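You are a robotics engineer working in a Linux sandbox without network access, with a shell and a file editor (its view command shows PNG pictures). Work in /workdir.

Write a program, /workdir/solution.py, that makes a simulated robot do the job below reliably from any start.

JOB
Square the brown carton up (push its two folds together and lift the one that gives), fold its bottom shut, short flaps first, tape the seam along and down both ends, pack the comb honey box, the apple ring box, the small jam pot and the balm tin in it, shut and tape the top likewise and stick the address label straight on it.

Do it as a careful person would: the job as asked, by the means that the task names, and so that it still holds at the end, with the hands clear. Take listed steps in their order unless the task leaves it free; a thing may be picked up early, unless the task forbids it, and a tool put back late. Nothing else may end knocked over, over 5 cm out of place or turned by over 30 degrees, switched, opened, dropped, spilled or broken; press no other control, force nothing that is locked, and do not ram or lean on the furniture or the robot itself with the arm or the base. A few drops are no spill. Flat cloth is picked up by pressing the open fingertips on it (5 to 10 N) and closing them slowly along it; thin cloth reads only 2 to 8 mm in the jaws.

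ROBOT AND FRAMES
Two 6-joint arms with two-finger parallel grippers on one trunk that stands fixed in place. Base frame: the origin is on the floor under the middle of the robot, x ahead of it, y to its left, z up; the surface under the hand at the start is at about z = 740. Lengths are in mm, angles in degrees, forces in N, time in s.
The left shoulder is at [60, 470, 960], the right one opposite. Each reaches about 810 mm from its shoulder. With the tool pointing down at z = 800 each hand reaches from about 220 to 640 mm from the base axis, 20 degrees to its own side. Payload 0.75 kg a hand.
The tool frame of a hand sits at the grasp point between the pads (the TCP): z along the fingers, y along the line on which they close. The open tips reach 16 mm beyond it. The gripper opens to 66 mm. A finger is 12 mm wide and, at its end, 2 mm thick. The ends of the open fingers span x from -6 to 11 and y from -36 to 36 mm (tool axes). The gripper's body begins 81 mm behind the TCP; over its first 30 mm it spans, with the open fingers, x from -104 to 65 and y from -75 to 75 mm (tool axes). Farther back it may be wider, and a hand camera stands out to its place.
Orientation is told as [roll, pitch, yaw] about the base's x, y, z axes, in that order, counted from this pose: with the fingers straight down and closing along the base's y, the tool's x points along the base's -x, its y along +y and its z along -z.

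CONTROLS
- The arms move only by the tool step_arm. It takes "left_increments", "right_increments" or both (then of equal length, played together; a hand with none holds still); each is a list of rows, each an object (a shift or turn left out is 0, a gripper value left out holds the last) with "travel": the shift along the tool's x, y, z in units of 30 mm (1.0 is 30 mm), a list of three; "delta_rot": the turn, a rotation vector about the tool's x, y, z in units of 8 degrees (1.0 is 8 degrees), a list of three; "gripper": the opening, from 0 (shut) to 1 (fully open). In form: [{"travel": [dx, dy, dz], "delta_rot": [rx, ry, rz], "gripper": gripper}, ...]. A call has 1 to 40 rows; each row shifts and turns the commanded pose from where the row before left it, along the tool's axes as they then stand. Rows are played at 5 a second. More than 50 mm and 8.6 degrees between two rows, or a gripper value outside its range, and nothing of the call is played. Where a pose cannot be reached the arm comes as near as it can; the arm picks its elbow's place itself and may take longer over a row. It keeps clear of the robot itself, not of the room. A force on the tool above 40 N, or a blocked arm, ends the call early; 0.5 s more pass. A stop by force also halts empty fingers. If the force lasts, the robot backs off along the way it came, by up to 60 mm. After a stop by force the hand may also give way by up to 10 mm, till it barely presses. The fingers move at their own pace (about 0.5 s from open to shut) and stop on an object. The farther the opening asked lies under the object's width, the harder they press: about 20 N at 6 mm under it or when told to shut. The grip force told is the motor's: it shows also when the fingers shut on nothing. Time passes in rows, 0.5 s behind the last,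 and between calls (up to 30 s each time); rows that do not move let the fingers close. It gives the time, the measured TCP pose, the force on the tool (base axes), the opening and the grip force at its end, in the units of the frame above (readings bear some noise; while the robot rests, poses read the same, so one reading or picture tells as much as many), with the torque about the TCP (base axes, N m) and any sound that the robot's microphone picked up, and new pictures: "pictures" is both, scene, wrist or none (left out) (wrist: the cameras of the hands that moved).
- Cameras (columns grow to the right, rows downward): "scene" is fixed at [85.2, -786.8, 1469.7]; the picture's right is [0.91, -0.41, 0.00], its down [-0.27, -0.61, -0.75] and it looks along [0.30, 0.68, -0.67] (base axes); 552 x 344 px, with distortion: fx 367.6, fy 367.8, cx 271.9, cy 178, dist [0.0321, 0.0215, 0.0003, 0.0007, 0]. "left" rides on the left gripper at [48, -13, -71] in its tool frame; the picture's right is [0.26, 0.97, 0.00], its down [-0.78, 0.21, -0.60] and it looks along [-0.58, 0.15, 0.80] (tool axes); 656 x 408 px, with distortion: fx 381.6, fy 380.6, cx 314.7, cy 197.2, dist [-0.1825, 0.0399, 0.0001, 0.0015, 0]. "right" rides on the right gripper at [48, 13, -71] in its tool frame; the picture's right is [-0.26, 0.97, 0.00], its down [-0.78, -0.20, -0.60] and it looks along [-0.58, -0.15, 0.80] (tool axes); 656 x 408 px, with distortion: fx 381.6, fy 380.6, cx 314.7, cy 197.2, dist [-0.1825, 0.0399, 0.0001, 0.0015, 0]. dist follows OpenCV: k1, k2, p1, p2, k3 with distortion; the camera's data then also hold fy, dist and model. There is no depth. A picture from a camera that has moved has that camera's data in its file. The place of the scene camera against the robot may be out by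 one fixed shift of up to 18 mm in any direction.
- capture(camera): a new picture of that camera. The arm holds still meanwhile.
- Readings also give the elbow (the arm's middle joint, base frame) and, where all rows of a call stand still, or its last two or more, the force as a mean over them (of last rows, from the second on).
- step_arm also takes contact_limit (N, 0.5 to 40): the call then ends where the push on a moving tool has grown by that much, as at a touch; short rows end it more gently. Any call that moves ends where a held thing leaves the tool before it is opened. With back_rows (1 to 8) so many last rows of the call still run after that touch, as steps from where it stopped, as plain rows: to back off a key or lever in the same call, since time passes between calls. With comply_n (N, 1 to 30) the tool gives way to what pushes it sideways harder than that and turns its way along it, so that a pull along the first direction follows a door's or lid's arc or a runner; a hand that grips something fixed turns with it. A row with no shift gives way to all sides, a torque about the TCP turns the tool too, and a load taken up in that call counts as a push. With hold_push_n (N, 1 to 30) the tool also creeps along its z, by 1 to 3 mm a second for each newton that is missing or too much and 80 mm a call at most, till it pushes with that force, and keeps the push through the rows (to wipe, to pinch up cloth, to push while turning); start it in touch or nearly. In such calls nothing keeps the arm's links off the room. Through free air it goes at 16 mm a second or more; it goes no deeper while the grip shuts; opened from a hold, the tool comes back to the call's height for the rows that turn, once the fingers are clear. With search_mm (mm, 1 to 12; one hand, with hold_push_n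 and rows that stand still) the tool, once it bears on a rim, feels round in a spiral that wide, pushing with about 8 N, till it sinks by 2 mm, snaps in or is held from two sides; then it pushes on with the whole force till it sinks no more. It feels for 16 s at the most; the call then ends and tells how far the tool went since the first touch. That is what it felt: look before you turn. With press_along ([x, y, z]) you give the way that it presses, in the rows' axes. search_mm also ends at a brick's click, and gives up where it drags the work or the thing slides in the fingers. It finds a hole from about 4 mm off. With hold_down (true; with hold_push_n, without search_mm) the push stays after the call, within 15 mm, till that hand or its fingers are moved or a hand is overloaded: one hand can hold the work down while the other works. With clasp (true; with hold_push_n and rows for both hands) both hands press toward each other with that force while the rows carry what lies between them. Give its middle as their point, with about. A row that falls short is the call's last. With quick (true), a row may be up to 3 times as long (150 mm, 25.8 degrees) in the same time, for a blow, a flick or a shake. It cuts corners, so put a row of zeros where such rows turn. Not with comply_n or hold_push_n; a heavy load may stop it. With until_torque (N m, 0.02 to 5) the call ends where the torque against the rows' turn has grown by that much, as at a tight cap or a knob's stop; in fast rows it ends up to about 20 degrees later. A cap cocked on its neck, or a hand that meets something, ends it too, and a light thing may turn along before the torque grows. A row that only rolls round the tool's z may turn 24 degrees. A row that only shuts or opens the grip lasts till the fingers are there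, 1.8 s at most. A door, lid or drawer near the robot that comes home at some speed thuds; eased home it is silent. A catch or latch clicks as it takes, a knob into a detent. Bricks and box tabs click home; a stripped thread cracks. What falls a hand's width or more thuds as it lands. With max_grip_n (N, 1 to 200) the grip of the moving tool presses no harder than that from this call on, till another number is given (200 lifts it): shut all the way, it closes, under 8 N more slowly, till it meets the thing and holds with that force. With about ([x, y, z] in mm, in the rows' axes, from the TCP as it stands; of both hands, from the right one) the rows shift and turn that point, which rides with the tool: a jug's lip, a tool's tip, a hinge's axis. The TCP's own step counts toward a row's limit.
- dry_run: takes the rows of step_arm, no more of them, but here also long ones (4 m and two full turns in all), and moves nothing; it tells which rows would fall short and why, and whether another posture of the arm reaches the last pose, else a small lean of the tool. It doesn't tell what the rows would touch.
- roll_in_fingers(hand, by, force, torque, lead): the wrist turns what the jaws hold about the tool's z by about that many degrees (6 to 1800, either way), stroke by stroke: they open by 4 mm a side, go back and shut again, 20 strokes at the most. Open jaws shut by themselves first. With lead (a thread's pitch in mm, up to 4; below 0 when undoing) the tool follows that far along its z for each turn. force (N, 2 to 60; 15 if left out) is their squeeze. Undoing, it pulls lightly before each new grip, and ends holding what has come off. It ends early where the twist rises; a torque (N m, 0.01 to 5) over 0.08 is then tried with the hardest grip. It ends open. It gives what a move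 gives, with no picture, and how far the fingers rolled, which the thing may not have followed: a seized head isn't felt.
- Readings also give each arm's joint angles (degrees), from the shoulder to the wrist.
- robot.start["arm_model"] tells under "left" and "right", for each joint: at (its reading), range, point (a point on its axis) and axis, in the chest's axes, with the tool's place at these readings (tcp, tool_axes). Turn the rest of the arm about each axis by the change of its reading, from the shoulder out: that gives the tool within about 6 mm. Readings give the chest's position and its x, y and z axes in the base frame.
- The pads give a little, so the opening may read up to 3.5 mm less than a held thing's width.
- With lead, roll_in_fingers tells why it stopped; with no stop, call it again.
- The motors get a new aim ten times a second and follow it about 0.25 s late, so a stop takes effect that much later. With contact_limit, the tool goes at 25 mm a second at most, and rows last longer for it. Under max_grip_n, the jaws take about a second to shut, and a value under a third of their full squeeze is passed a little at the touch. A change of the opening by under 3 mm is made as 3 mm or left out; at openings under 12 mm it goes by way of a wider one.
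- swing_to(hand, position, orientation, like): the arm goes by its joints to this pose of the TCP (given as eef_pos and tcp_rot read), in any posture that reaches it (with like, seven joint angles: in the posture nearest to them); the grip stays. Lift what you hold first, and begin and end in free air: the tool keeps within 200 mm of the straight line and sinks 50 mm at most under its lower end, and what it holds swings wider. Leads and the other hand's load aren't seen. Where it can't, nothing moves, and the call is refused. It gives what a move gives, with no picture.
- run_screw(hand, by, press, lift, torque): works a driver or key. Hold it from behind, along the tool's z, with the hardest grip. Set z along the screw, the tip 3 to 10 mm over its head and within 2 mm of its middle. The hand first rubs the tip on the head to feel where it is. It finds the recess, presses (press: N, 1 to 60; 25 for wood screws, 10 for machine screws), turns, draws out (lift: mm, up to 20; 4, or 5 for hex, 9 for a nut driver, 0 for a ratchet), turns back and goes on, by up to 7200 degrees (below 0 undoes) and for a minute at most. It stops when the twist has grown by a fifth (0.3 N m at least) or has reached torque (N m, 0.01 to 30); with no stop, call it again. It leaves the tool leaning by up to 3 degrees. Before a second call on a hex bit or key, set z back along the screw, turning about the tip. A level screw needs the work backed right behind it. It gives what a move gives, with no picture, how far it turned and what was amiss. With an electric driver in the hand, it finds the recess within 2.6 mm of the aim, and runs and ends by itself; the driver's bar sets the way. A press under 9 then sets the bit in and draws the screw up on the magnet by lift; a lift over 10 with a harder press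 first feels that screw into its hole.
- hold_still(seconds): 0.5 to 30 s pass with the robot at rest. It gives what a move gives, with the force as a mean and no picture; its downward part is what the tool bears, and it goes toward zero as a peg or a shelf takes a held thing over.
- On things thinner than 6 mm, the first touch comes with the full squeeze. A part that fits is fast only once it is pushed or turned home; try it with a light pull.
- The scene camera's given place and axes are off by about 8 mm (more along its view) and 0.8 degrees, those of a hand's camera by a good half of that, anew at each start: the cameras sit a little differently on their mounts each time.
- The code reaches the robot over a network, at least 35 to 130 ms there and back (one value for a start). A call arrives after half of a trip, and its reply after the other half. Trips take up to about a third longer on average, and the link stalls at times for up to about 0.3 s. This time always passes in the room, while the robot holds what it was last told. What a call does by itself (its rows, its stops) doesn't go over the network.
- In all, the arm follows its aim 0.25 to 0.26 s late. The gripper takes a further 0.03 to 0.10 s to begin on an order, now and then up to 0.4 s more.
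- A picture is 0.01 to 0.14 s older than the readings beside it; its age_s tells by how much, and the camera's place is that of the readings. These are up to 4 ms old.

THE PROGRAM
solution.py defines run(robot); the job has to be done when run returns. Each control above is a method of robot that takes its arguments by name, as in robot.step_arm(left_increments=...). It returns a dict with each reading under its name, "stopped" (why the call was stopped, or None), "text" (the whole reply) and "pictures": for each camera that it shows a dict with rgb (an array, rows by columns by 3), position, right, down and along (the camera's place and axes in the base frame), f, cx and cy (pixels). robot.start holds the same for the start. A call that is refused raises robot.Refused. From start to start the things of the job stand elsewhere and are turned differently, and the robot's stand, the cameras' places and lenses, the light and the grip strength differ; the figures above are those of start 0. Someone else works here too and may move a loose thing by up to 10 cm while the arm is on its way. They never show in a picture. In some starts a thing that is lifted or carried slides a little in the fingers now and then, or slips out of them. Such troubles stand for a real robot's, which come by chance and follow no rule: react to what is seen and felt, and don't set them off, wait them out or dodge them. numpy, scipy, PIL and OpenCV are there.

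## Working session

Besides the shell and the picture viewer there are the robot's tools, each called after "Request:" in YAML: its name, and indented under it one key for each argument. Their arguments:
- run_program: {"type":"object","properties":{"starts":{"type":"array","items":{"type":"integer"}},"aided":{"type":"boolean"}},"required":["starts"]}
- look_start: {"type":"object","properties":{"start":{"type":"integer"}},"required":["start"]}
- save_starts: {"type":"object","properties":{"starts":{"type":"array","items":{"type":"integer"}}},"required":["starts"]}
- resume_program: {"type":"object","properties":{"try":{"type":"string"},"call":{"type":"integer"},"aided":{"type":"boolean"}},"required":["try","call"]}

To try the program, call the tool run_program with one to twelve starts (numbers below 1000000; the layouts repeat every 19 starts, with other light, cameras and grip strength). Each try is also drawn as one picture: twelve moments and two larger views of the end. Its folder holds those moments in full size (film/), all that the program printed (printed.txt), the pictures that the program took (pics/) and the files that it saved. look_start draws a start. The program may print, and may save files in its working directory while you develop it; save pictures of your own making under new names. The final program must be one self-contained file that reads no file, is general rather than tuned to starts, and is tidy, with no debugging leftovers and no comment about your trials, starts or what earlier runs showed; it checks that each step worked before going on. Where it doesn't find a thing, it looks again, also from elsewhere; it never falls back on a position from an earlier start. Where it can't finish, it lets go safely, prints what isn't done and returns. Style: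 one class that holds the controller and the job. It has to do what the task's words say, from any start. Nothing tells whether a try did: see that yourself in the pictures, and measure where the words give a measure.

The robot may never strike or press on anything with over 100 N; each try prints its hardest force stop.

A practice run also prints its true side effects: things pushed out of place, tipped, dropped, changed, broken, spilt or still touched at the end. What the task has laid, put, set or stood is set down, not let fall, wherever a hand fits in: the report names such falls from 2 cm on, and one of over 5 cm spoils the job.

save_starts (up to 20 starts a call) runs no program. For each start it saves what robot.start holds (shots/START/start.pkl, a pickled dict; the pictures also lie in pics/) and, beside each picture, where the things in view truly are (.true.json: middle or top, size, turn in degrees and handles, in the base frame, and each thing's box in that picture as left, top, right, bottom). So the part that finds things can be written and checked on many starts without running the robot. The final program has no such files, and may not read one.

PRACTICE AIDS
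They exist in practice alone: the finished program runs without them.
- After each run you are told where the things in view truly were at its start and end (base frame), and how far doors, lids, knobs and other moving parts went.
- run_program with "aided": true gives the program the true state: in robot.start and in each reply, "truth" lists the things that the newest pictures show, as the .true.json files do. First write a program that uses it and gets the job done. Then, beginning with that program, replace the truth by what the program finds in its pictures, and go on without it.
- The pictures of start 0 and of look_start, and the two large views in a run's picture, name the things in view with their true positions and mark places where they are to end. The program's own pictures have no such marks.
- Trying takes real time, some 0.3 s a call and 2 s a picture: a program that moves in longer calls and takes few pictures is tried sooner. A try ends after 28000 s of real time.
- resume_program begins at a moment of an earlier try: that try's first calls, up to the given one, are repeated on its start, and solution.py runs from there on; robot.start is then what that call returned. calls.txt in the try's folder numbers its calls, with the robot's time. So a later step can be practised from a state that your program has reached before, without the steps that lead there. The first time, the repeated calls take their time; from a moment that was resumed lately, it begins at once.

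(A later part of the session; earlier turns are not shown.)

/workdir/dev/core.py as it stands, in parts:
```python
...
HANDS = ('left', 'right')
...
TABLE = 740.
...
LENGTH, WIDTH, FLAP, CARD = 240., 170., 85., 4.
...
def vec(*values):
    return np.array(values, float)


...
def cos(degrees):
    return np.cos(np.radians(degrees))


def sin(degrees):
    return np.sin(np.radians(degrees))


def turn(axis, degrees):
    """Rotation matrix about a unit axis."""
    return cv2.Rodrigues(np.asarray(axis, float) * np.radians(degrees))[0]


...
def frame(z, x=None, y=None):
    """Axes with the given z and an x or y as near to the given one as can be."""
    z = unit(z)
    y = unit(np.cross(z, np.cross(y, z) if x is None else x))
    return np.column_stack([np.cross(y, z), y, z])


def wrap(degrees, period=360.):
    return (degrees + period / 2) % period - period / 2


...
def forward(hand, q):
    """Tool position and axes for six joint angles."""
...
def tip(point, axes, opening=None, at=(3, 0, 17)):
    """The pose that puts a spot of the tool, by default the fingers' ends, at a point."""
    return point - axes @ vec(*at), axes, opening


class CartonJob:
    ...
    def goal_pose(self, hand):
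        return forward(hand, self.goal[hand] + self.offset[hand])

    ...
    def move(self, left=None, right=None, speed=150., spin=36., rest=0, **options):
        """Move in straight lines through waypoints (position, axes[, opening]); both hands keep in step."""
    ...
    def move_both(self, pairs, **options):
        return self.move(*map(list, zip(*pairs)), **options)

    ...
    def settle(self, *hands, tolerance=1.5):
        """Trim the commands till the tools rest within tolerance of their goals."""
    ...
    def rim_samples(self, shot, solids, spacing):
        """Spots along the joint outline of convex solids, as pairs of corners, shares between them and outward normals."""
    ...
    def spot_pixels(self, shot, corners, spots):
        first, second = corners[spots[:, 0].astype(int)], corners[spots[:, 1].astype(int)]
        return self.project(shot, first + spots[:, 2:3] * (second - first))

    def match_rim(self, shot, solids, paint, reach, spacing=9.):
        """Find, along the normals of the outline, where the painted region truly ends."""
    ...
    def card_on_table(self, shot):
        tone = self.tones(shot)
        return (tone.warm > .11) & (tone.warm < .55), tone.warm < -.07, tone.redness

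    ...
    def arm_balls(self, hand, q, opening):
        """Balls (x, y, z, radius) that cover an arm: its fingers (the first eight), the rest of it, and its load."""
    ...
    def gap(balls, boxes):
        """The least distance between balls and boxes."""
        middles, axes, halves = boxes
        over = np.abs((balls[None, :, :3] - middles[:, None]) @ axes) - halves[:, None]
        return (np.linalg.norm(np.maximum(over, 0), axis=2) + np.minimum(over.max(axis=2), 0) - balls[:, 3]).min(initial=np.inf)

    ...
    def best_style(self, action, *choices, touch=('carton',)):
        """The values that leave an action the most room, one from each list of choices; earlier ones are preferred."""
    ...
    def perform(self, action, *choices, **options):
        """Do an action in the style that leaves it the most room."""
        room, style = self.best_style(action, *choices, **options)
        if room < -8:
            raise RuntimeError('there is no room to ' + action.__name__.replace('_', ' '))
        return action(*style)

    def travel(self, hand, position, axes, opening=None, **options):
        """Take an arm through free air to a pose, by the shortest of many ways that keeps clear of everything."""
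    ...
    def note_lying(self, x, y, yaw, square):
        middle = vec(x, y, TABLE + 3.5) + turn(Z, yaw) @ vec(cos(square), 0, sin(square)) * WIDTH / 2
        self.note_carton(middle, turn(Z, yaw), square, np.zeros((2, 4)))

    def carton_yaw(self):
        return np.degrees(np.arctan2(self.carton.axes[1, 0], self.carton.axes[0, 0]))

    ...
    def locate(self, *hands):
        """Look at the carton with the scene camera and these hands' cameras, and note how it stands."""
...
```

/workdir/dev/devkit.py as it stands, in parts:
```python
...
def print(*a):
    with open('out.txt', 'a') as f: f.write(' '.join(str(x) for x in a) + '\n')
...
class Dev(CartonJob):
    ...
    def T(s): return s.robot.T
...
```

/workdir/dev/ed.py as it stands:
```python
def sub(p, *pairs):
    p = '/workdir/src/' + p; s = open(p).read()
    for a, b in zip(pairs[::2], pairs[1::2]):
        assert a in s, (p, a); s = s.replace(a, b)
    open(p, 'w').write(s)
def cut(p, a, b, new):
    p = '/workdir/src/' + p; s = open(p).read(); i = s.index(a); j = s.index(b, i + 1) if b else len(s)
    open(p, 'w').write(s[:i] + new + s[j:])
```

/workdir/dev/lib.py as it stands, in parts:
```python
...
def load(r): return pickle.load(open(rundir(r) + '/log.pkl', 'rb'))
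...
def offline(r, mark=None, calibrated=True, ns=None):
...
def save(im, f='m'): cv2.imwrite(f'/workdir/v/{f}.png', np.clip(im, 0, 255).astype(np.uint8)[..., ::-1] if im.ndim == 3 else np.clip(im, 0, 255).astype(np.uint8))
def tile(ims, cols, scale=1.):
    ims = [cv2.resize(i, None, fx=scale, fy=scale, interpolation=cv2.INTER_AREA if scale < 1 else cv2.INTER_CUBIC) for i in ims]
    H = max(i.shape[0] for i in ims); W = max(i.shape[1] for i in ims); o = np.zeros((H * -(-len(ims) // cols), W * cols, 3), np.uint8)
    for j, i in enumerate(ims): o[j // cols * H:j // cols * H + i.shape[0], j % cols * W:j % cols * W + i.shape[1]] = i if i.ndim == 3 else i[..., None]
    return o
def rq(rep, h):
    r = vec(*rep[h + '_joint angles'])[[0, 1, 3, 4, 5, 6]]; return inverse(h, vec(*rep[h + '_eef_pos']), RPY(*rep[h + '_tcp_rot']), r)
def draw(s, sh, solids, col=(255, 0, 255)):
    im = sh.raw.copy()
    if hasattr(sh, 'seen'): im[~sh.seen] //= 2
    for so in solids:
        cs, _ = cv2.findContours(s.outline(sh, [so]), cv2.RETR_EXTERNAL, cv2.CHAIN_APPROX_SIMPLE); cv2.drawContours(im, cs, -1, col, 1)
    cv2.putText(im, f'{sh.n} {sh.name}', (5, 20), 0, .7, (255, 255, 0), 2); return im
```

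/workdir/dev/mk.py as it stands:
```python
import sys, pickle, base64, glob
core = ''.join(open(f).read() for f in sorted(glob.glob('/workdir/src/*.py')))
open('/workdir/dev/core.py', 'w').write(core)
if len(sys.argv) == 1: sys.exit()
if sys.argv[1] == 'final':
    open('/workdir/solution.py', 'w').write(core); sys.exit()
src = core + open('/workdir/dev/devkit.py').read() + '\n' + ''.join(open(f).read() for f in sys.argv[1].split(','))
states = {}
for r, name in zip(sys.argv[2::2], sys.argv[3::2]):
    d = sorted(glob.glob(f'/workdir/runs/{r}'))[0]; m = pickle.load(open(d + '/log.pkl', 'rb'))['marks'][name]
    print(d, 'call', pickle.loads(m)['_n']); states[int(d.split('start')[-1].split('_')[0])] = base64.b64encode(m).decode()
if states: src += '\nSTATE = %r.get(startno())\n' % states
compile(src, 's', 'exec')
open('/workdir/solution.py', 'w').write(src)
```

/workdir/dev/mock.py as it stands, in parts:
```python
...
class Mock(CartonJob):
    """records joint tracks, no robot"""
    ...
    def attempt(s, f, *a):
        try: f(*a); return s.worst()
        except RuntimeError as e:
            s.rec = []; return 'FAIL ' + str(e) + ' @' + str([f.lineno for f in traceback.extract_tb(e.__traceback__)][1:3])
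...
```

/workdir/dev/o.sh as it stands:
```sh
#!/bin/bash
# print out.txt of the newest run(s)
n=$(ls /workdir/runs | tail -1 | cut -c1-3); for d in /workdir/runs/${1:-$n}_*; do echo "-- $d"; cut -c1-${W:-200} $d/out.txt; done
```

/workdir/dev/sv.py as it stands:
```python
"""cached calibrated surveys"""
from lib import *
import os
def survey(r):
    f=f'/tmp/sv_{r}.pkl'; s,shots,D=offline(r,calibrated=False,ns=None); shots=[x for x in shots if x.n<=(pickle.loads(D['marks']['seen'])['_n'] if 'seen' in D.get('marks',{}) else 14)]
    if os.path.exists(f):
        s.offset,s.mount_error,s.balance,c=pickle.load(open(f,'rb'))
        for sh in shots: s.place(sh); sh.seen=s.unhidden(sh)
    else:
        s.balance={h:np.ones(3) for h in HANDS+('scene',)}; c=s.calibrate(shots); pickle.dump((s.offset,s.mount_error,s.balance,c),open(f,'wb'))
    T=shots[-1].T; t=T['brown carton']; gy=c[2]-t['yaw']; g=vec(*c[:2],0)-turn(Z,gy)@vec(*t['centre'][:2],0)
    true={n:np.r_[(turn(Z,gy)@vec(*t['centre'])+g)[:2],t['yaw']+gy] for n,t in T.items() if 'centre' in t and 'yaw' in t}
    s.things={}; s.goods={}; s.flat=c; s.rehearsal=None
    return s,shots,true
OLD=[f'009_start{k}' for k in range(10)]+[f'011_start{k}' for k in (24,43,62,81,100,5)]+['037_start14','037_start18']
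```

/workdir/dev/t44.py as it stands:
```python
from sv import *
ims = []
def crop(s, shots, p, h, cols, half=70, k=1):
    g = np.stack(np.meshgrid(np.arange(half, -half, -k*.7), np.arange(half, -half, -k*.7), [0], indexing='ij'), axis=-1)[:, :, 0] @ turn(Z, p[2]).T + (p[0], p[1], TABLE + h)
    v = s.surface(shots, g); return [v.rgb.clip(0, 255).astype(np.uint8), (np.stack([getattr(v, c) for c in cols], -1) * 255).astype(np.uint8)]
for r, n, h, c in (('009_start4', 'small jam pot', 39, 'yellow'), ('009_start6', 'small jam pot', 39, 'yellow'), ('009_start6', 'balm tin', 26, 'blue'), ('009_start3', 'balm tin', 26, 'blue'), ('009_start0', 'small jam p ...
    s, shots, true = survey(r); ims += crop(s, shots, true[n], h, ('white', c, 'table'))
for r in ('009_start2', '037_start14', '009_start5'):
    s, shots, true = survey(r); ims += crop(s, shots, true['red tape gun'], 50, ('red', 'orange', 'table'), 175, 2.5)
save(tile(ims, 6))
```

```bash
cd /workdir/dev; W=150 ./o.sh
```

```text
-- /workdir/runs/057_start10
flat [ 442.1 -115.2  -96.3] (1845, 2183)
== find_things #14 51s
  #16 find tape gun 0.53 [ 363. -502.    6.] err [2. 0. 2.]
== lay_gun_ready #25 92s
trial 19.5 9.5
above  W2.0 L[-125.9   19.8] R[303.9  19.1] F [ 4 -4] [ 0 -4] z 742.0 752.0 x 0.0
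touch  W2.0 L[-125.5   15.5] R[302.4   1.2] F [-14  18] [ 2 10] z 742.0 752.0 x 0.0
press  W2.0 L[-125.    16.3] R[302.1   0.6] F [-14  26] [ 6 29] z 742.0 752.0 x 0.0
#43 121s L[468 20 769] e[0 0 0] F[0 0 0] g24 R[412 -404 762] e[0 1 0] F[-4 0 0] g24 STOP stopped in row 10 (left hand): the force on the tool passed i
12 0   W2.0 L[-123.3   16.3] R[277.3   8.8] F [0 0] [0 0] z 742.0 752.0 x -13.0
off    W2.0 L[-140.4  118.2] R[306.  118.7] F [-1 -6] [-1 -7] z 742.0 752.0 x -13.0
trial 3.5 3
above  W2.0 L[-129.    19.2] R[303.2  19.6] F [-1  3] [0 3] z 742.0 752.0 x -0.0
touch  W2.0 L[-127.2   15.4] R[303.5  -1.5] F [-15  20] [0 3] z 742.0 752.0 x -0.0
press  W2.0 L[-126.7   15.5] R[303.7  -2.4] F [-16  26] [ 4 23] z 742.0 752.0 x -0.0
#63 145s L[472 35 769] e[0 0 1] F[1 -1 0] g24 R[408 -405 758] e[0 0 0] F[-1 0 0] g24 STOP stopped in row 4 (left hand): the force on the tool passed i
12 0   W2.0 L[-126.    16.9] R[295.9   1.5] F [1 0] [0 0] z 742.0 752.0 x -0.0
off    W2.0 L[-141.1  119. ] R[306.7 118.2] F [ 0 -6] [ 1 -7] z 742.0 752.0 x -5.0
trial 19.5 7.5
above  W2.0 L[-127.5   20. ] R[304.   19.5] F [-1  3] [ 0 -4] z 742.0 752.0 x 0.0
touch  W2.0 L[-126.3   15.1] R[302.7   1.2] F [-14  21] [ 4 14] z 742.0 752.0 x 0.0
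#79 164s L[468 41 768] e[-1 0 0] F[-8 6 -2] g24 R[403 -410 755] e[0 0 1] F[-3 0 0] g24 STOP stopped in row 5 (left hand): the force on the tool passed
press  W2.0 L[-126.    15.6] R[302.4   2.1] F [-4 -2] [0 0] z 742.0 752.0 x 0.0
#85 172s L[473 37 769] e[-1 0 1] F[0 0 0] g24 R[410 -386 763] e[0 0 0] F[-5 1 0] g24 STOP stopped in row 10 (left hand): the force on the tool passed 
12 0   W2.0 L[-123.    16.8] R[277.7   9.6] F [0 0] [0 0] z 742.0 752.0 x -12.0
off    W2.0 L[-141.5  117.9] R[306.1 119.3] F [-1 -5] [ 0 -7] z 742.0 752.0 x -12.0
-- /workdir/runs/057_start13
flat [358.8 -47.9 -90.7] (1993, 2278)
== find_things #14 51s
== lay_gun_ready #25 94s
trial 3.5 3
above  W2.0 L[-128.2   19.8] R[303.6  19.2] F [-1  3] [-1 -4] z 742.0 752.0 x 0.0
touch  W2.0 L[-124.7    2.7] R[302.2   0.2] F [-10  10] [ 3 17] z 742.0 752.0 x 0.0
press  W2.0 L[-124.1    2.6] R[302.8  -0.5] F [-19  23] [ 4 33] z 742.0 752.0 x 0.0
12 0   W2.0 L[-122.6    2.8] R[288.5   2.3] F [-24  23] [16  8] z 742.0 751.0 x -2.0
12 12  W4.5 L[-122.5    3.1] R[287.9  11.2] F [-25  23] [14 -6] z 743.0 760.0 x -2.0
#43 119s L[368 88 755] e[0 0 0] F[-1 2 0] g24 R[356 -345 768] e[0 0 0] F[-2 -2 0] g24 STOP stopped in row 4 (left hand): the force on the tool passed 
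20 12  W4.7 L[-122.1    3. ] R[288.4  11.3] F [-2  0] [2 0] z 743.0 760.0 x -2.0
off    W2.0 L[-140.9  117.9] R[306.  119.4] F [ 0 -5] [-1 -6] z 742.0 752.0 x -3.0
trial 19.5 9.5
above  W2.0 L[-128.6   19.8] R[304.8  19.2] F [-1 -5] [-1 -5] z 742.0 752.0 x 0.0
touch  W2.0 L[-126.1    2.5] R[304.2   3. ] F [-6  7] [ 8 24] z 742.0 752.0 x 0.0
#60 138s L[364 94 756] e[0 -1 1] F[-1 1 0] g24 R[355 -362 756] e[0 0 0] F[-4 -1 -1] g24 STOP stopped in row 4 (right hand): the force on the tool pass
press  W2.0 L[-125.     3.5] R[304.3   3.3] F [-1  0] [ 1 -1] z 742.0 752.0 x 0.0
#68 148s L[368 92 756] e[1 0 0] F[-2 2 0] g24 R[360 -346 762] e[1 0 0] F[-5 -1 0] g24 STOP stopped in row 10 (left hand): the force on the tool passed
12 0   W2.0 L[-122.5    3.4] R[287.9   8.6] F [-2  0] [1 0] z 742.0 751.0 x -2.0
off    W2.0 L[-139.8  118.4] R[306.2 121.4] F [-1 -7] [ 0 -6] z 742.0 752.0 x -3.0
trial 19.5 7.5
above  W2.0 L[-128.8   19.5] R[304.   18.6] F [ 3 -5] [0 3] z 742.0 752.0 x -0.0
touch  W2.0 L[-125.4    3. ] R[303.7   3.1] F [-5  3] [ 7 20] z 742.0 752.0 x -0.0
#85 166s L[368 96 756] e[0 -1 1] F[-1 1 0] g24 R[353 -359 757] e[1 0 0] F[-4 0 -1] g24 STOP stopped in row 3 (right hand): the force on the tool passe
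press  W2.0 L[-123.8    3.5] R[303.7   3.9] F [-1  0] [ 0 -1] z 742.0 752.0 x -0.0
12 0   W2.0 L[-122.7    2.6] R[286.6   7.7] F [-20  23] [15  5] z 742.0 751.0 x -2.0
12 12  W6.1 L[-123.     2.6] R[286.   20.3] F [-20  24] [12 -6] z 742.0 764.0 x -2.0
#97 179s L[372 94 756] e[1 0 1] F[-1 2 0] g24 R[360 -342 774] e[1 0 0] F[-5 -2 0] g24 STOP stopped in row 4 (left hand): the force on the tool passed 
20 12  W2.0 L[-122.4    3.8] R[287.3  20.3] F [-2  0] [2 0] z 742.0 752.0 x -1.0
off    W2.0 L[-140.8  117.8] R[305.8 120.1] F [ 0 -6] [ 0 -6] z 742.0 752.0 x -1.0
-- /workdir/runs/057_start17
flat [ 318.5 -242.4  -61.4] (1759, 2075)
== find_things #14 50s
== lay_gun_ready #14 50s
trial 3.5 3
#20 83s L[248 -118 785] e[0 0 1] F[-2 9 0] g24 R[469 -517 778] e[0 0 0] F[-2 0 -1] g24 STOP ched as far as the arm can: row 4 (row 4: the arm would me
above  W2.0 L[-128.6   32.9] R[304.   21.8] F [-8  0] [-1 -1] z 742.0 752.0 x 0.0
#24 85s L[248 -120 786] e[0 0 0] F[-3 8 -1] g24 R[469 -517 773] e[0 0 0] F[-2 1 -1] g24 STOP ched as far as the arm can: row 1 (row 1: the arm would m
touch  W2.0 L[-127.3   33.2] R[303.6  17. ] F [-9 -1] [-2 -1] z 742.0 752.0 x 0.0
#28 88s L[249 -121 787] e[0 0 0] F[-2 6 -1] g24 R[467 -517 769] e[0 0 0] F[-2 1 -1] g24 STOP ched as far as the arm can: row 1 (row 1: the arm would m
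press  W2.0 L[-125.3   34.3] R[302.8  12.3] F [-6 -1] [-2 -1] z 742.0 752.0 x 0.0
#34 94s L[249 -123 788] e[0 0 1] F[-1 7 -2] g24 R[464 -510 771] e[0 0 0] F[-2 1 -1] g24 STOP ched as far as the arm can: row 3 (row 3: the arm would m
12 0   W2.0 L[-123.6   35.2] R[295.4  14.6] F [-6 -2] [-2 -1] z 742.0 752.0 x 0.0
#38 96s L[249 -123 787] e[0 0 0] F[-2 5 0] g24 R[464 -509 771] e[0 0 0] F[0 0 0] g24 STOP ched as far as the arm can: row 1 (row 1: the arm would meet
off    W2.0 L[-140.3  119.3] R[306.4 118.7] F [ 1 -5] [-1 -6] z 742.0 752.0 x 0.0
trial 19.5 9.5
#46 106s L[252 -117 784] e[0 0 0] F[-3 8 -2] g24 R[469 -521 775] e[0 0 0] F[-4 1 -1] g24 STOP ched as far as the arm can: row 4 (row 4: the arm would 
above  W2.0 L[-128.3   31.8] R[303.4  22. ] F [-8 -2] [-3 -1] z 742.0 752.0 x -0.0
#50 109s L[252 -119 785] e[0 0 0] F[-2 6 0] g24 R[469 -521 770] e[0 0 0] F[-4 0 0] g24 STOP ched as far as the arm can: row 1 (row 1: the arm would me
touch  W2.0 L[-126.5   32.7] R[303.5  16.7] F [-6  0] [-2  0] z 742.0 752.0 x -0.0
#54 111s L[253 -121 787] e[0 0 1] F[-2 7 -1] g24 R[470 -522 765] e[0 0 0] F[-3 1 0] g24 STOP ched as far as the arm can: row 1 (row 1: the arm would m
press  W2.0 L[-124.    34.3] R[304.3  12. ] F [-7 -1] [-2  0] z 742.0 752.0 x -0.0
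#62 119s L[253 -123 787] e[0 0 0] F[-2 4 -1] g24 R[467 -517 772] e[1 0 0] F[-4 2 -1] g24 STOP ched as far as the arm can: row 2 (row 2: the arm would 
12 0   W2.0 L[-122.3   34.6] R[299.3  18.1] F [-5 -1] [-3 -1] z 742.0 752.0 x -0.0
#66 122s L[254 -123 787] e[0 0 0] F[-2 5 0] g24 R[466 -517 772] e[0 0 0] F[-3 2 -1] g24 STOP ched as far as the arm can: row 1 (row 1: the arm would m
off    W2.0 L[-139.1  118. ] R[306.5 119.9] F [ 0 -4] [-1 -6] z 742.0 752.0 x -0.0
trial 19.5 7.5
#75 142s L[251 -118 786] e[0 0 1] F[-3 9 0] g24 R[469 -522 782] e[0 0 0] F[-6 1 -1] g24 STOP ched as far as the arm can: row 3 (row 3: the arm would m
above  W2.0 L[-128.1   33.3] R[303.9  28.3] F [-9  0] [-4 -1] z 742.0 752.0 x -0.0
#79 145s L[251 -120 786] e[0 0 0] F[-1 5 -1] g24 R[469 -522 775] e[0 0 0] F[-5 2 0] g24 STOP ched as far as the arm can: row 1 (row 1: the arm would m
touch  W2.0 L[-126.2   33.6] R[303.9  21.5] F [-5 -1] [-4  0] z 742.0 752.0 x -0.0
#83 147s L[252 -121 787] e[0 0 0] F[-2 7 0] g24 R[471 -522 771] e[0 0 0] F[-2 1 0] g24 STOP ched as far as the arm can: row 1 (row 1: the arm would me
press  W2.0 L[-124.3   34.9] R[305.1  17.4] F [-7  0] [-2  0] z 742.0 752.0 x -0.0
#89 153s L[252 -123 787] e[0 0 0] F[-2 6 0] g24 R[467 -519 775] e[0 0 0] F[-5 2 0] g24 STOP ched as far as the arm can: row 2 (row 2: the arm would me
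12 0   W2.0 L[-122.8   35.1] R[300.5  21.9] F [-6  0] [-4  0] z 742.0 752.0 x -0.0
#93 155s L[253 -124 788] e[0 0 0] F[-2 6 -1] g24 R[467 -517 775] e[0 0 0] F[-4 1 -1] g24 STOP ched as far as the arm can: row 1 (row 1: the arm would 
off    W2.0 L[-140.1  119. ] R[306.1 118.9] F [ 0 -5] [-1 -6] z 742.0 752.0 x -0.0
-- /workdir/runs/057_start2
flat [ 354.6 -188.3 -103.9] (1575, 1972)
  #14 find tape gun 0.85 [ 383. -591.    1.] err [-5.  1. -0.]
== find_things #14 50s
  #16 find tape gun 0.55 [ 382. -591.    3.] err [-6.  1.  2.]
  #25 find tape gun 0.81 [ 380. -611.   14.] err [-6.  1. -0.]
== lay_gun_ready #25 89s
trial 19.5 9.5
above  W2.0 L[-128.5   17.5] R[304.8  18.9] F [4 1] [0 2] z 742.0 752.0 x 0.0
touch  W2.0 L[-126.7    1.9] R[304.3   2.5] F [-10   4] [ 3 35] z 742.0 752.0 x 0.0
#37 109s L[391 -53 757] e[0 -1 2] F[-6 10 0] g24 R[278 -496 756] e[0 0 0] F[-5 1 3] g24 STOP stopped in row 2 (right hand): the force on the tool pass
press  W2.0 L[-125.7    4.1] R[303.9   2.6] F [-8  0] [1 3] z 742.0 752.0 x 0.0
12 0   W2.2 L[-123.9    2.4] R[286.3   8.1] F [-15  15] [20 -6] z 742.0 752.0 x 0.0
12 12  W6.3 L[-123.9    2.4] R[285.5  20.3] F [-15  15] [16 -7] z 742.0 764.0 x 0.0
20 12  W6.4 L[-125.6    1.6] R[283.8  20.7] F [-21  16] [23 -4] z 742.0 764.0 x 0.0
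#49 120s L[397 -54 755] e[0 0 0] F[-5 6 -1] g24 R[290 -478 774] e[0 0 0] F[-3 -1 -1] g24 STOP stopped in row 3 (left hand): the force on the tool pass
30 12  W2.0 L[-126.6    2.1] R[283.8  20.1] F [-4 -1] [ 2 -1] z 742.0 752.0 x 0.0
off    W2.0 L[-141.   118.8] R[305.5 121. ] F [-1 -6] [-1 -6] z 742.0 752.0 x 0.0
trial 3.5 3
above  W2.0 L[-127.2   20.9] R[304.   19.2] F [13 -4] [-1 -6] z 742.0 752.0 x 3.0
touch  W2.0 L[-125.2    2.5] R[304.5  -0.2] F [-4  3] [0 9] z 742.0 752.0 x 3.0
#65 138s L[395 -52 756] e[0 0 1] F[-7 9 0] g24 R[287 -492 756] e[0 0 0] F[-5 1 4] g24 STOP stopped in row 4 (right hand): the force on the tool passed
press  W2.0 L[-124.4    3.1] R[304.7  -0.1] F [-7  0] [0 4] z 742.0 752.0 x 3.0
12 0   W2.1 L[-125.5    2.4] R[286.1   3.1] F [-20  14] [21  3] z 742.0 752.0 x 3.0
12 12  W5.6 L[-125.5    2.1] R[285.4  13. ] F [-19  14] [19 -6] z 742.0 762.0 x 3.0
#77 150s L[400 -53 755] e[0 0 1] F[-9 12 0] g24 R[293 -473 770] e[0 0 0] F[-3 2 0] g24 STOP stopped in row 4 (left hand): the force on the tool passed
20 12  W2.0 L[-125.5    2.8] R[285.4  13.7] F [-9  0] [-2  0] z 742.0 751.0 x 3.0
off    W2.0 L[-141.2  118.9] R[305.9 120.5] F [-1 -5] [-1 -6] z 742.0 752.0 x 3.0
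trial 19.5 7.5
above  W2.0 L[-127.6   20.8] R[305.2  19.5] F [ 3 -4] [ 2 -6] z 742.0 752.0 x 5.0
touch  W2.0 L[-126.7    1.9] R[303.8   2.8] F [-9  6] [ 5 27] z 742.0 752.0 x 5.0
#93 167s L[398 -49 756] e[0 0 1] F[-8 10 0] g24 R[288 -493 756] e[0 0 0] F[-6 2 1] g24 STOP stopped in row 3 (right hand): the force on the tool passe
press  W2.0 L[-126.1    3.4] R[303.5   2.9] F [-7  0] [-1  1] z 742.0 752.0 x 5.0
12 0   W2.0 L[-123.6    2.5] R[286.1   7.3] F [-20  16] [18 -4] z 742.0 751.0 x 5.0
12 12  W5.6 L[-124.     1.8] R[285.4  18.2] F [-20  15] [15 -7] z 742.0 762.0 x 5.0
#104 178s L[400 -52 755] e[0 0 0] F[-6 9 1] g24 R[297 -477 772] e[0 0 0] F[-4 0 0] g24 STOP stopped in row 3 (left hand): the force on the tool passed
20 12  W2.0 L[-124.2    1.9] R[286.2  18.5] F [-7  1] [1 0] z 742.0 751.0 x 5.0
off    W2.0 L[-141.3  119.5] R[306.2 120.4] F [-1 -6] [ 0 -6] z 742.0 752.0 x 5.0
-- /workdir/runs/057_start7
flat [ 472.3 -140.2  -97.8] (1570, 2042)
== find_things #14 50s
  #16 find tape gun 0.54 [ 531. -511.    2.] err [-1.  0.  2.]
== lay_gun_ready #27 92s
trial 3.5 3
above  W2.0 L[-127.2   20.2] R[304.3  19.2] F [ 6 -5] [-1  2] z 742.0 752.0 x 0.0
touch  W2.0 L[-125.9    2.9] R[304.1  -1.4] F [-13   4] [0 8] z 742.0 752.0 x 0.0
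press  W2.0 L[-125.9    2.6] R[304.1  -2.1] F [-13  10] [ 2 26] z 742.0 752.0 x 0.0
Traceback (most recent call last):
  File "solution.py", line 1783, in run
    try: exp(s)
         ~~~^^^
  File "solution.py", line 1861, in exp
    print('trial', lean, height); trial(lean, height, 0, 0)
                                  ~~~~~^^^^^^^^^^^^^^^^^^^^
  File "solution.py", line 1854, in trial
    ok = s.move(at(1, -126 + over / 2, -7, 23), at(-1, 284 - over / 2, height + felt + lift, lean), speed=20, rest=1)
  File "solution.py", line 328, in move
    raise RuntimeError(f'the {hand} arm cannot reach {here[hand][0].round()}')
RuntimeError: the left arm cannot reach [491.  -2. 746.]
```

```bash
cd /workdir/dev; cat mock.py | head -50; python3 - <<'E'
from lib import *
D=load('056_start7')
for l in D['log']:
    if 29<=l['n']<=36 and 'goal' in l:
        o=''
        for h in HANDS:
            q=rq(l['rep'],h); p,R=forward(h,q+l['offset'][h]); g,G=forward(h,l['goal'][h]+l['offset'][h]); e=p+R@vec(8,0,17); ge=g+G@vec(8,0,17)
            o+=f" {h[0]} {e.round()} err{(e-ge).round()} el{q[2]:.0f} F{vec(*l['rep'][h+'_ft_force']).round()}"
        print(l['n'],' '.join(o.split()))
E
```

```text
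from lib import *
import traceback
class Mock(CartonJob):
    """records joint tracks, no robot"""
    def __init__(s):
        s.load = {h: [] for h in HANDS}; s.stand = s.boxes([block((-300, 150), (-620, 620), (700, 805)), block((-160, -40), (-60, 60), (800, 1800))]); s.in_hand = GUN_GRIP
        s.offset = {h: np.zeros(6) for h in HANDS}; s.goal = {h: vec(*REST[h]) for h in HANDS}; s.reading = {h + '_grip_width': 66 for h in HANDS}; s.things = {}; s.rec = []; s.tag = ''; s.jump = True; s.rehearsal = None; s.goods = {}
    def read_joints(s, h): return s.goal[h]
    def settle(s, *a, **k): pass
    def mark(s, n): pass
    def travel(s, h, p, R, opening=None, **k):
        if not s.jump: return super().travel(h, p, R, opening, **k)
        q = inverse(h, p, R)
        if joint_margin(q) < 0: raise RuntimeError(f'{h} cannot reach {p.round()}')
        return s.play({h: [(q, opening)]})
    def play(s, tracks, **k):
        if s.rehearsal: return s.rehearse_rows(tracks)
        line = next((f.name for f in traceback.extract_stack()[::-1] if f.name not in ('play', 'move', 'move_both', 'travel', 'shift', 'grip', 'move_joints', 'roll')), 0)
        for step in zip(*tracks.values()):
            for h, (q, o) in zip(tracks, step):
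                s.goal[h] = q
                if o is not None: s.reading[h + '_grip_width'] = o
            s.rec.append((line, dict(s.goal), {h: s.opening(h) for h in HANDS}, list(tracks), {h: list(s.load[h]) for h in HANDS}, dict(s.things)))
        return True
    def worst(s, every=2):
        W = {}; keep = s.load
        for line, Q, O, moved, load, things in s.rec[::every]:
            s.load = load; B = {h: s.arm_balls(h, Q[h], O[h]) for h in HANDS}; a, b = B.values()
            v = {'apart': (np.linalg.norm(a[:, None, :3] - b[None, :, :3], axis=2) - a[:, 3:] - b[:, 3]).min() - 20}
            for h in moved:
                q = Q[h]; c = h[0]; v.update({c + 'lim': joint_margin(q) - 3, c + 'q3': q[2] - 22, c + 'q5': q[4] - 10, c + 'stand': s.gap(B[h], s.stand) - 38, c + 'table': (B[h][8:21, 2] - B[h][8:21, 3]).min() - TABLE - 5})
                for n, so in things.items():
                    if n != 'carton': v[c + n[:9]] = s.gap(B[h], s.boxes(so))
            for k, x in v.items():
                if k not in W or x < W[k][0]: W[k] = (x, line)
        s.load = keep; s.rec = []
        return ' '.join(f'{k}={x:.0f}@{l}' for k, (x, l) in sorted(W.items(), key=lambda i: i[1][0]) if x < 15)
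    def attempt(s, f, *a):
        try: f(*a); return s.worst()
        except RuntimeError as e:
            s.rec = []; return 'FAIL ' + str(e) + ' @' + str([f.lineno for f in traceback.extract_tb(e.__traceback__)][1:3])
def standing(c, yaw, dz, flaps=0):
    s = Mock(); s.note_carton(vec(*c, dz - 51), turn(Z, yaw) @ turn(X, -90), 90, [[flaps] * 4, [0 if dz > 900 else 90] * 4]); return s
from lay import layouts
LAY = layouts()
def furnish(s, k, skip=()):
    for n, t in LAY[k].items():
        if n in ('comb honey box', 'apple ring box', 'small jam pot', 'balm tin', 'label feeder', 'red tape gun', 'address label', 'leaflet') and n not in skip:
            h = vec(*t['size']) / 2 + .5; s.things[n] = [vec(*t['centre']) + block(*[(-a, a) for a in h]) @ turn(Z, t['yaw']).T]
            if n == 'leaflet': s.things[n] = [vec(*t['centre']) + block((-210, 210), (-20, 0), (-160, 165)) @ (turn(Z, t['yaw']) @ turn(X, -33)).T]
29 l [401. -0. 763.] err[ 0. -1. -2.] el71 F[ 2. -2. 2.] r [ 432. -439. 764.] err[ 1. 1. -1.] el118 F[ 1. -0. 4.]
30 l [399. -0. 762.] err[-1. -1. -3.] el71 F[ 6. -8. -6.] r [ 431. -439. 764.] err[-0. 0. -1.] el118 F[ 6. -0. -4.]
31 l [399. 1. 765.] err[-1. 0. 0.] el72 F[ 9. -12. -4.] r [ 431. -439. 764.] err[-0. 0. -1.] el118 F[-0. -1. -5.]
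32 l [401. -0. 741.] err[1. 1. 1.] el71 F[-10. 12. 7.] r [ 433. -438. 742.] err[2. 1. 3.] el118 F[-9. -1. 10.]
33 l [401. -0. 741.] err[1. 1. 1.] el71 F[-8. 10. 6.] r [ 433. -436. 749.] err[2. 0. 0.] el118 F[ 4. -1. -5.]
34 l [401. -0. 741.] err[1. 1. 1.] el71 F[-7. 10. 7.] r [ 431. -437. 748.] err[-1. 0. -0.] el118 F[ 6. 0. -6.]
35 l [401. -1. 741.] err[1. 1. 1.] el71 F[-6. 9. 5.] r [ 431. -438. 749.] err[-1. -1. 0.] el118 F[-2. 1. -5.]
36 l [402. -1. 741.] err[1. 1. 1.] el71 F[-6. 8. 7.] r [ 432. -436. 749.] err[1. 1. 1.] el118 F[-0. -0. -5.]
```

```bash
cd /workdir/dev; cat lay.py | head -20; sed -i "s/t = L\[{'tape gun': 'red tape gun', 'label feeder': 'address label'}.get(n, n)\]; p/t = L.get({'tape gun': 'red tape gun', 'label feeder': 'address label'}.get(n, n)) or (dict(centre=[450, -620, 0], yaw=0) if n == 'tape gun' else dict(centre=[760, -280, 0], yaw=-90)); p/; s/return f\"{k:2}/return f\"{k:2}{'' if 'leaflet' in LAY[k] else '?'}/" t44.py; time python3 t44.py
```

```text
from lib import *
import json, os
def layouts():
    out = {}
    for k in range(19):
        T = {}
        for f in glob.glob(f'/workdir/shots/{k}/**/*.true.json', recursive=True):
            j = json.load(open(f)); j = j if isinstance(j, list) else j.get('things', j)
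            for t in j: T[t['name'].replace('brown carton ', '')] = t
        for d in glob.glob(f'/workdir/runs/009_start{k}') + glob.glob(f'/workdir/runs/03[678]_start{k}'):
            if os.path.exists(d + '/log.pkl'):
                L = pickle.load(open(d + '/log.pkl', 'rb'))['log']
                if L[1]['n'] == 1: T = {**L[min(10, len(L) - 1)]['T'], **T}
        out[k] = T
    return out
if __name__ == '__main__':
    ims = []
    for k, T in layouts().items():
        im = np.full((175, 290, 3), 255, np.uint8); P = lambda p: np.round(np.c_[(400 - p[:, 1]) / 4, (800 - p[:, 0]) / 4] * 8).astype(np.int32)
        def rect(c, sz, yaw, col):
 0? [358.0, -195.0] -90 now -1 gap 27 | best (-90, -30) room 10 gap 58
 1? [384.0, -203.0] -56 now 6 gap 0 | best (0, 0) room 6 gap 0
 2 [347.0, -190.0] -105 now 2 gap 46 | best (0, 0) room 2 gap 46
 3 [294.0, -265.0] -94 now -inf gap 60 | best (30, 30) room 2 gap 28
 4 [353.0, -30.0] -80 now 12 gap 21 | best (0, -30) room 14 gap 51
 5 [358.0, -145.0] -90 now 17 gap 51 | best (0, 0) room 17 gap 51
 6 [360.0, -194.0] -96 now 6 gap 17 | best (-30, 0) room 10 gap 19
 7? [470.0, -139.0] -98 now -inf gap 39 | best (-60, 30) room 13 gap 30
 8? [375.0, -170.0] -70 now 3 gap 25 | best (30, 30) room 9 gap 7
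 9? [358.0, -145.0] -90 now 15 gap 60 | best (0, 0) room 15 gap 60
10? [446.0, -108.0] -95 now -3 gap 28 | best (-90, -30) room 17 gap 29
11? [331.0, -119.0] -93 now 18 gap 29 | best (0, 0) room 18 gap 29
12 [303.0, -156.0] -94 now 14 gap 58 | best (0, 0) room 14 gap 58
13? [358.0, -45.0] -90 now 19 gap 64 | best (0, 0) room 19 gap 64
14 [321.0, -221.0] -62 now -10 gap 33 | best (30, 0) room 1 gap 4
15? [408.0, -195.0] -90 now -9 gap 26 | best (-90, 0) room 8 gap 24
16 [313.0, -171.0] -65 now -99 gap -3 | best (0, -90) room -8 gap 1
17 [316.0, -241.0] -61 now -18 gap 20 | best (0, 0) room -18 gap 20
18 [358.0, -195.0] -90 now 6 gap 50 | best (-90, -30) room 10 gap 79
real	0m9.622s
user	0m18.470s
sys	0m0.115s
```

```bash
cd /workdir/dev; python3 - <<'E'
from mock import *
s=Mock(); D=load('057_start17'); n=0
for l in D['log']:
    if 'would meet' in l['rep'].get('text','') and n<30:
        n+=1
        if n%4: continue
        q=rq(l['rep'],'left'); b=s.arm_balls('left',q,24); g=[s.gap(b[i:i+1],s.stand)-38 for i in range(len(b))]; print(l['n'],np.argmin(g),round(min(g)), b[np.argmin(g)].round(), D['offset']['left'].round(1))
print([x for x in D['log'] if 'would meet' in x['rep'].get('text','')][0]['rep']['text'][:420])
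E
```

```text
32 12 -3 [190. -21. 854.  29.] [-0.1  0.1  0.2  0.8 -1.5 -3.7]
52 12 -1 [194. -19. 853.  29.] [-0.1  0.1  0.2  0.8 -1.5 -3.7]
77 12 -2 [193. -18. 854.  29.] [-0.1  0.1  0.2  0.8 -1.5 -3.7]
clock: 81.2
left_eef_pos: [248.1, -114.6, 785.2]
left_tcp_rot: [0.5, 21.7, 121.7]
left_ft_force: [-1.1, 4.9, 5.5]
left_moment: [0.53, 0.34, -0.03]
left_grip_width: 24.0
left_grasp_force: 0.0
left_joint angles: [73.8, 51.4, 0.0, 64.2, -7.5, 43.5, -160.1]
left_elbow: [136.2, 208.9, 1100.9]
left hand out of reach, approached as far as the arm can: row 4 (row 4: the arm would meet the robot's body; short by 7.0 mm and 0.
```

```bash
cd /workdir/dev; cat > /workdir/src/f_open.py <<'E'

    # ---------------------------------------------------------------- opening the flat carton

    def open_carton(self, height, left_shift, left_spin, right_shift, right_spin):
        """Push the two folds together, the left one held down, and lift the right one over in an arc.

        The folds only give when the fingertips' edges bear on the creases themselves, so the table's height is felt first.
        """
        along, across = self.carton.axes.T[:2]
        (x, y, _), first = self.carton.middle - along * WIDTH / 2 * cos(self.carton.square), self.carton.square

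        def at(side, out, up, slant=1.):
            shift, spin = (left_shift, left_spin) if side > 0 else (right_shift, right_spin)
            lean, opening = 5 + slant * (14.5 + abs(spin) / 4), 0 if spin else 30 - abs(shift) / 2
            axes = frame(along * side * sin(lean) - Z * cos(lean), x=along * side) @ turn(Z, spin)
            return tip(vec(x, y, TABLE + up) + out * along + shift * across, axes, opening, (8, -2 * np.sign(spin), 17))

        def arc(angle, gap=0):
            early = max(0, 1 - angle / 60)
            return (at(1, 3 * early - 119 - gap, 0),
                    at(-1, 120 + WIDTH * cos(angle) - 11 * early + gap, WIDTH * sin(angle) + (felt + height + 5) * early - 4, early))

        def edge(hand):
            position, axes = self.pose(hand)
            return position + axes @ vec(8, 0, 17)

        for hand, pose in zip(HANDS, (at(1, -130, 90), at(-1, 302, 90))):
            self.travel(hand, *pose)
        self.move(at(1, -130, 25), at(-1, 302, 25), rest=1)
        self.settle(*HANDS)
        self.move(at(1, -127, 0), at(-1, 302, 0), speed=30, rest=2)
        felt = 3.3 if self.rehearsal else np.clip(edge('right')[2] - TABLE + .5, 0, 7)
        self.move(right=arc(first, 22)[1], speed=30, rest=1)
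        self.settle('right', tolerance=.7)
        steady = self.move(*arc(first), speed=20, rest=1)
        span = np.linalg.norm(edge('right') - edge('left'))
        steady = steady and self.move_both([arc(first + angle) for angle in (4, 10, 16, 23, 30)], speed=25, rest=1)
        self.probe(felt, span, np.linalg.norm(edge('right') - edge('left')))
        if self.rehearsal or steady and span - np.linalg.norm(edge('right') - edge('left')) > 6:
            self.move_both([arc(angle) for angle in (45, 60, 75, 90, 100) if angle > first + 35], speed=40, rest=3)
            self.note_lying(x, y, self.carton_yaw(), 65)
        else:
            self.move_both([arc(first + 15, 4)] * steady + [arc(first, 6), arc(first, 14)], speed=40)
        self.move((self.goal_pose('left')[0] + 30 * Z - 22 * along, None), (self.goal_pose('right')[0] + 50 * Z + 15 * along, None), speed=40)
        self.move((self.goal_pose('left')[0] + 130 * Z - 40 * along, None), (self.goal_pose('right')[0] + 60 * Z + 30 * along, None))

    def probe(self, *a):
        pass

    def open_up(self):
        shifts, spins = (0, 15, -15, 30, -30), (0, 20, -20, 35, -35)
        for height in (0, 1.5, -1.5, .7, 3, -3):
            self.perform(self.open_carton, [height], shifts, spins, shifts, spins)
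            self.locate(*HANDS)
            if self.carton.square > 48:
                return
        raise RuntimeError('the carton does not open')
E
python3 mk.py; cat > t45.py <<'E'
from t44 import *
def one(k):
    s = setup(k); c = s.carton; t = LAY[k]['brown carton']; s.things.pop('tape gun'); shifts, spins = (0, 15, -15, 30, -30), (0, 20, -20, 35, -35)
    room, st = s.best_style(s.open_carton, [0], shifts, spins, shifts, spins); s.read_joints = lambda h: s.goal[h]
    import types; s.rehearsal = None
    return f"{k:2} {t['centre'][:2]} {t['yaw']:.0f} room {room:.0f} {st[1:]} " + s.attempt(s.open_carton, *st)
if __name__ == '__main__':
    for o in Pool(2).map(one, range(19)): print(o.replace('@open_carton', ''))
E
time python3 t45.py
```

```text
 0 [358.0, -195.0] -90 room 12 [0, 20, 0, 0] llim=12 lcomb hone=12
 1 [384.0, -203.0] -56 room 8 [-15, 0, 0, 0] llim=8 rlim=13
 2 [347.0, -190.0] -105 room 11 [-30, 20, 15, 0] llim=11
 3 [294.0, -265.0] -94 room 7 [-30, 20, 15, 0] llim=7 lcomb hone=7
 4 [353.0, -30.0] -80 room 12 [0, 0, 0, 0] lq5=12 lcomb hone=15
 5 [358.0, -145.0] -90 room 18 [0, 0, 0, 0] 
 6 [360.0, -194.0] -96 room 13 [-30, 20, 0, 0] llim=13
 7 [470.0, -139.0] -98 room 7 [-30, -35, 0, 0] llim=7 lapple rin=12
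 8 [375.0, -170.0] -70 room 17 [0, 20, 0, 0] 
 9 [358.0, -145.0] -90 room 18 [0, 0, 0, 0] 
10 [446.0, -108.0] -95 room 14 [-30, 0, 0, 0] llim=14 lapple rin=15
11 [331.0, -119.0] -93 room 18 [0, 0, 0, 0] 
12 [303.0, -156.0] -94 room 17 [0, 0, 0, 0] 
13 [358.0, -45.0] -90 room 19 [0, 0, 0, 0] 
14 [321.0, -221.0] -62 room 3 [15, 0, 0, 0] llim=3 lstand=3 lcomb hone=9
15 [408.0, -195.0] -90 room -1 [-30, 20, 0, 0] lapple rin=-1 llim=9
16 [313.0, -171.0] -65 room -7 [0, 0, 0, 0] lstand=-7 llim=-1
17 [316.0, -241.0] -61 room 3 [30, 0, 0, 0] llim=3 lstand=7
18 [358.0, -195.0] -90 room 8 [-15, 0, 0, 0] lcomb hone=8 llim=11
real	0m7.958s
user	0m14.786s
sys	0m0.152s
```

```bash
cd /workdir/dev; python3 - <<'E'
from ed import *
cut('f_open.py', "            lean, opening = 5 + slant", "        def arc(", '''            back, skew = cos(spin) < 0, wrap(spin, 180)
            lean, opening = 5 + slant * (14.5 + 7 * back + abs(skew) / 4), 0 if skew else 30 - abs(shift) / 2
            axes = frame(along * side * sin(lean) - Z * cos(lean), x=along * side) @ turn(Z, spin)
            return tip(vec(x, y, TABLE + up) + out * along + shift * across, axes, opening, (8 - 10 * back, -2 * np.sign(sin(spin).round(3)), 17))

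''')
E
python3 mk.py; sed -i 's/\[0\], shifts, spins, shifts, spins)/[0], shifts, (180, 200, 160), shifts, spins)/' t45.py; python3 t45.py
```

```text
 0 [358.0, -195.0] -90 room 12 [15, 200, 0, 0] llim=12
 1 [384.0, -203.0] -56 room 13 [0, 180, 0, 0] llim=13 rlim=13
 2 [347.0, -190.0] -105 room 12 [-30, 200, 15, 0] llim=12
 3 [294.0, -265.0] -94 room 8 [-30, 160, 15, 0] lcomb hone=8 llim=9
 4 [353.0, -30.0] -80 room 8 [0, 180, 0, 0] lq5=8 lcomb hone=9 lapple rin=13
 5 [358.0, -145.0] -90 room 17 [0, 180, 0, 0] 
 6 [360.0, -194.0] -96 room 13 [-15, 200, 0, 0] llim=13
 7 [470.0, -139.0] -98 room 7 [-30, 200, 0, 0] llim=7 lapple rin=11
 8 [375.0, -170.0] -70 room 15 [0, 180, 0, 0] lq5=15
 9 [358.0, -145.0] -90 room 13 [0, 180, 0, 0] lapple rin=13
10 [446.0, -108.0] -95 room 9 [-30, 180, 0, 0] lapple rin=9 llabel fee=11
11 [331.0, -119.0] -93 room 18 [0, 180, 0, 0] 
12 [303.0, -156.0] -94 room 16 [15, 180, 0, 0] 
13 [358.0, -45.0] -90 room 17 [0, 180, 0, 0] 
14 [321.0, -221.0] -62 room 4 [30, 180, 0, 0] lcomb hone=4 lstand=11
15 [408.0, -195.0] -90 room -6 [-30, 200, 0, 0] lapple rin=-6 llim=11
16 [313.0, -171.0] -65 room 10 [30, 180, 0, 0] lq5=10 lstand=11
17 [316.0, -241.0] -61 room 9 [30, 160, 0, 0] lstand=9 lq5=13 llim=14
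18 [358.0, -195.0] -90 room 9 [30, 200, 0, 0] lapple rin=9 llim=10
```

```bash
cd /workdir/dev; grep -E "carton \[" ../runs/056_start7/out.txt | cut -c1-150 | tail -12; cat > t46.py <<'E'
from lib import *
r, mark = sys.argv[1:3]; ns = list(map(int, sys.argv[3:]))
s, shots, D = offline(r, mark, ns=ns); ims = []
for sh in shots:
    im = draw(s, sh, []); card, table, _ = P = s.card_on_table(sh); im[card] = im[card] * .6 + (100, 0, 0); im[table] = im[table] * .6 + (0, 0, 100)
    so = s.things['carton']; spots = s.rim_samples(sh, so, 9.); px = s.spot_pixels(sh, np.vstack(so), spots)
    for p in px: cv2.circle(im, tuple(p.round().astype(int)), 2, (255, 255, 0), -1)
    for p in s.match_rim(sh, so, P, 3)[1]: cv2.circle(im, tuple(p.round().astype(int)), 3, (0, 255, 0), -1)
    ims.append(im)
save(tile(ims, 2, .7))
E
python3 - <<'E'
from lib import *
D=load('056_start7'); print([(x['n'],x['args'][0][0]) for x in D['shots'] if 95<x['n']<147])
E
```

```text
#44 carton [469. -162.] y-90.7 sq75 [0 0 2 -2] q(76, 304) err[3 61 78 0 73] true[0 0 0 0 0 0 0 0] CRUTCH
#61 carton [469. -159.] y-84.9 sq76 [1 0 -2 -1] q(67, 296) err[-4 63 79 0 74] true[0 0 0 0 0 0 0 0] CRUTCH
#79 carton [459. -206.] y-80.4 sq59 [2 0 -2 2] q(214, 272) err[1 1 0 0 0] true[1 0 -1 1 1 0 0 0]
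#92 carton [383. -214.] y-68.0 sq99 [-1 -1 6 4] q(94, 228) err[2 3 -2 0 0] true[1 0 0 1 0 0 0 0] CRUTCH
#95 carton [371. -182.] y-69.9 sq87 [7 2 -3 3] q(61, 237) err[4 4 1 0 1] true[1 0 0 1 0 0 0 0] CRUTCH
#98 carton [372. -191.] y-69.1 sq81 [15 1 4 2] q(64, 237) err[2 2 0 0 0] true[1 0 0 1 0 0 0 0] CRUTCH
#104 carton [395. -196.] y-69.9 sq74 [0 9 1 2] q(70, 320) err[1 2 0 0 0] true[1 0 0 1 0 0 0 0] CRUTCH
#109 carton [390. -200.] y-69.7 sq73 [1 -2 2 2] q(97, 244) err[0 -1 -2 0 -1] true[0 0 0 1 1 0 0 0] CRUTCH
#112 carton [375. -203.] y-68.8 sq73 [0 4 1 1] q(97, 261) err[-1 0 2 0 -1] true[0 0 0 1 1 0 0 0] CRUTCH
#117 carton [374. -203.] y-68.5 sq73 [1 2 1 1] q(123, 340) err[-1 1 0 0 -1] true[0 0 0 1 1 0 0 0] CRUTCH
#125 carton [374. -202.] y-71.2 sq88 [-1 49 -1 48] q(133, 323) err[-1 2 0 0 -1] true[-1 49 -2 48 1 0 -1 0] CRUTCH
#145 carton [377. -199.] y-70.7 sq89 [90 90 90 90] q(98, 275) err[0 4 0 0 -2] true[90 90 90 90 0 0 3 0] CRUTCH
[(97, 'l'), (98, 's'), (98, 'r'), (102, 'l'), (103, 'r'), (104, 's'), (108, 'l'), (109, 's'), (109, 'r'), (111, 'l'), (112, 's'), (112, 'r'), (115, 'l'), (116, 'r'), (117, 's'), (123, 'l'), (124, 'r'), (125, 's'), (144, 'r'), (145, 's'), (145, 'l')]
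```

```bash
cd /workdir/dev; rm -f ../v/m.png; python3 t46.py 056_start7 crease_short_flaps 123 124 125
```

```text
(no output)
```

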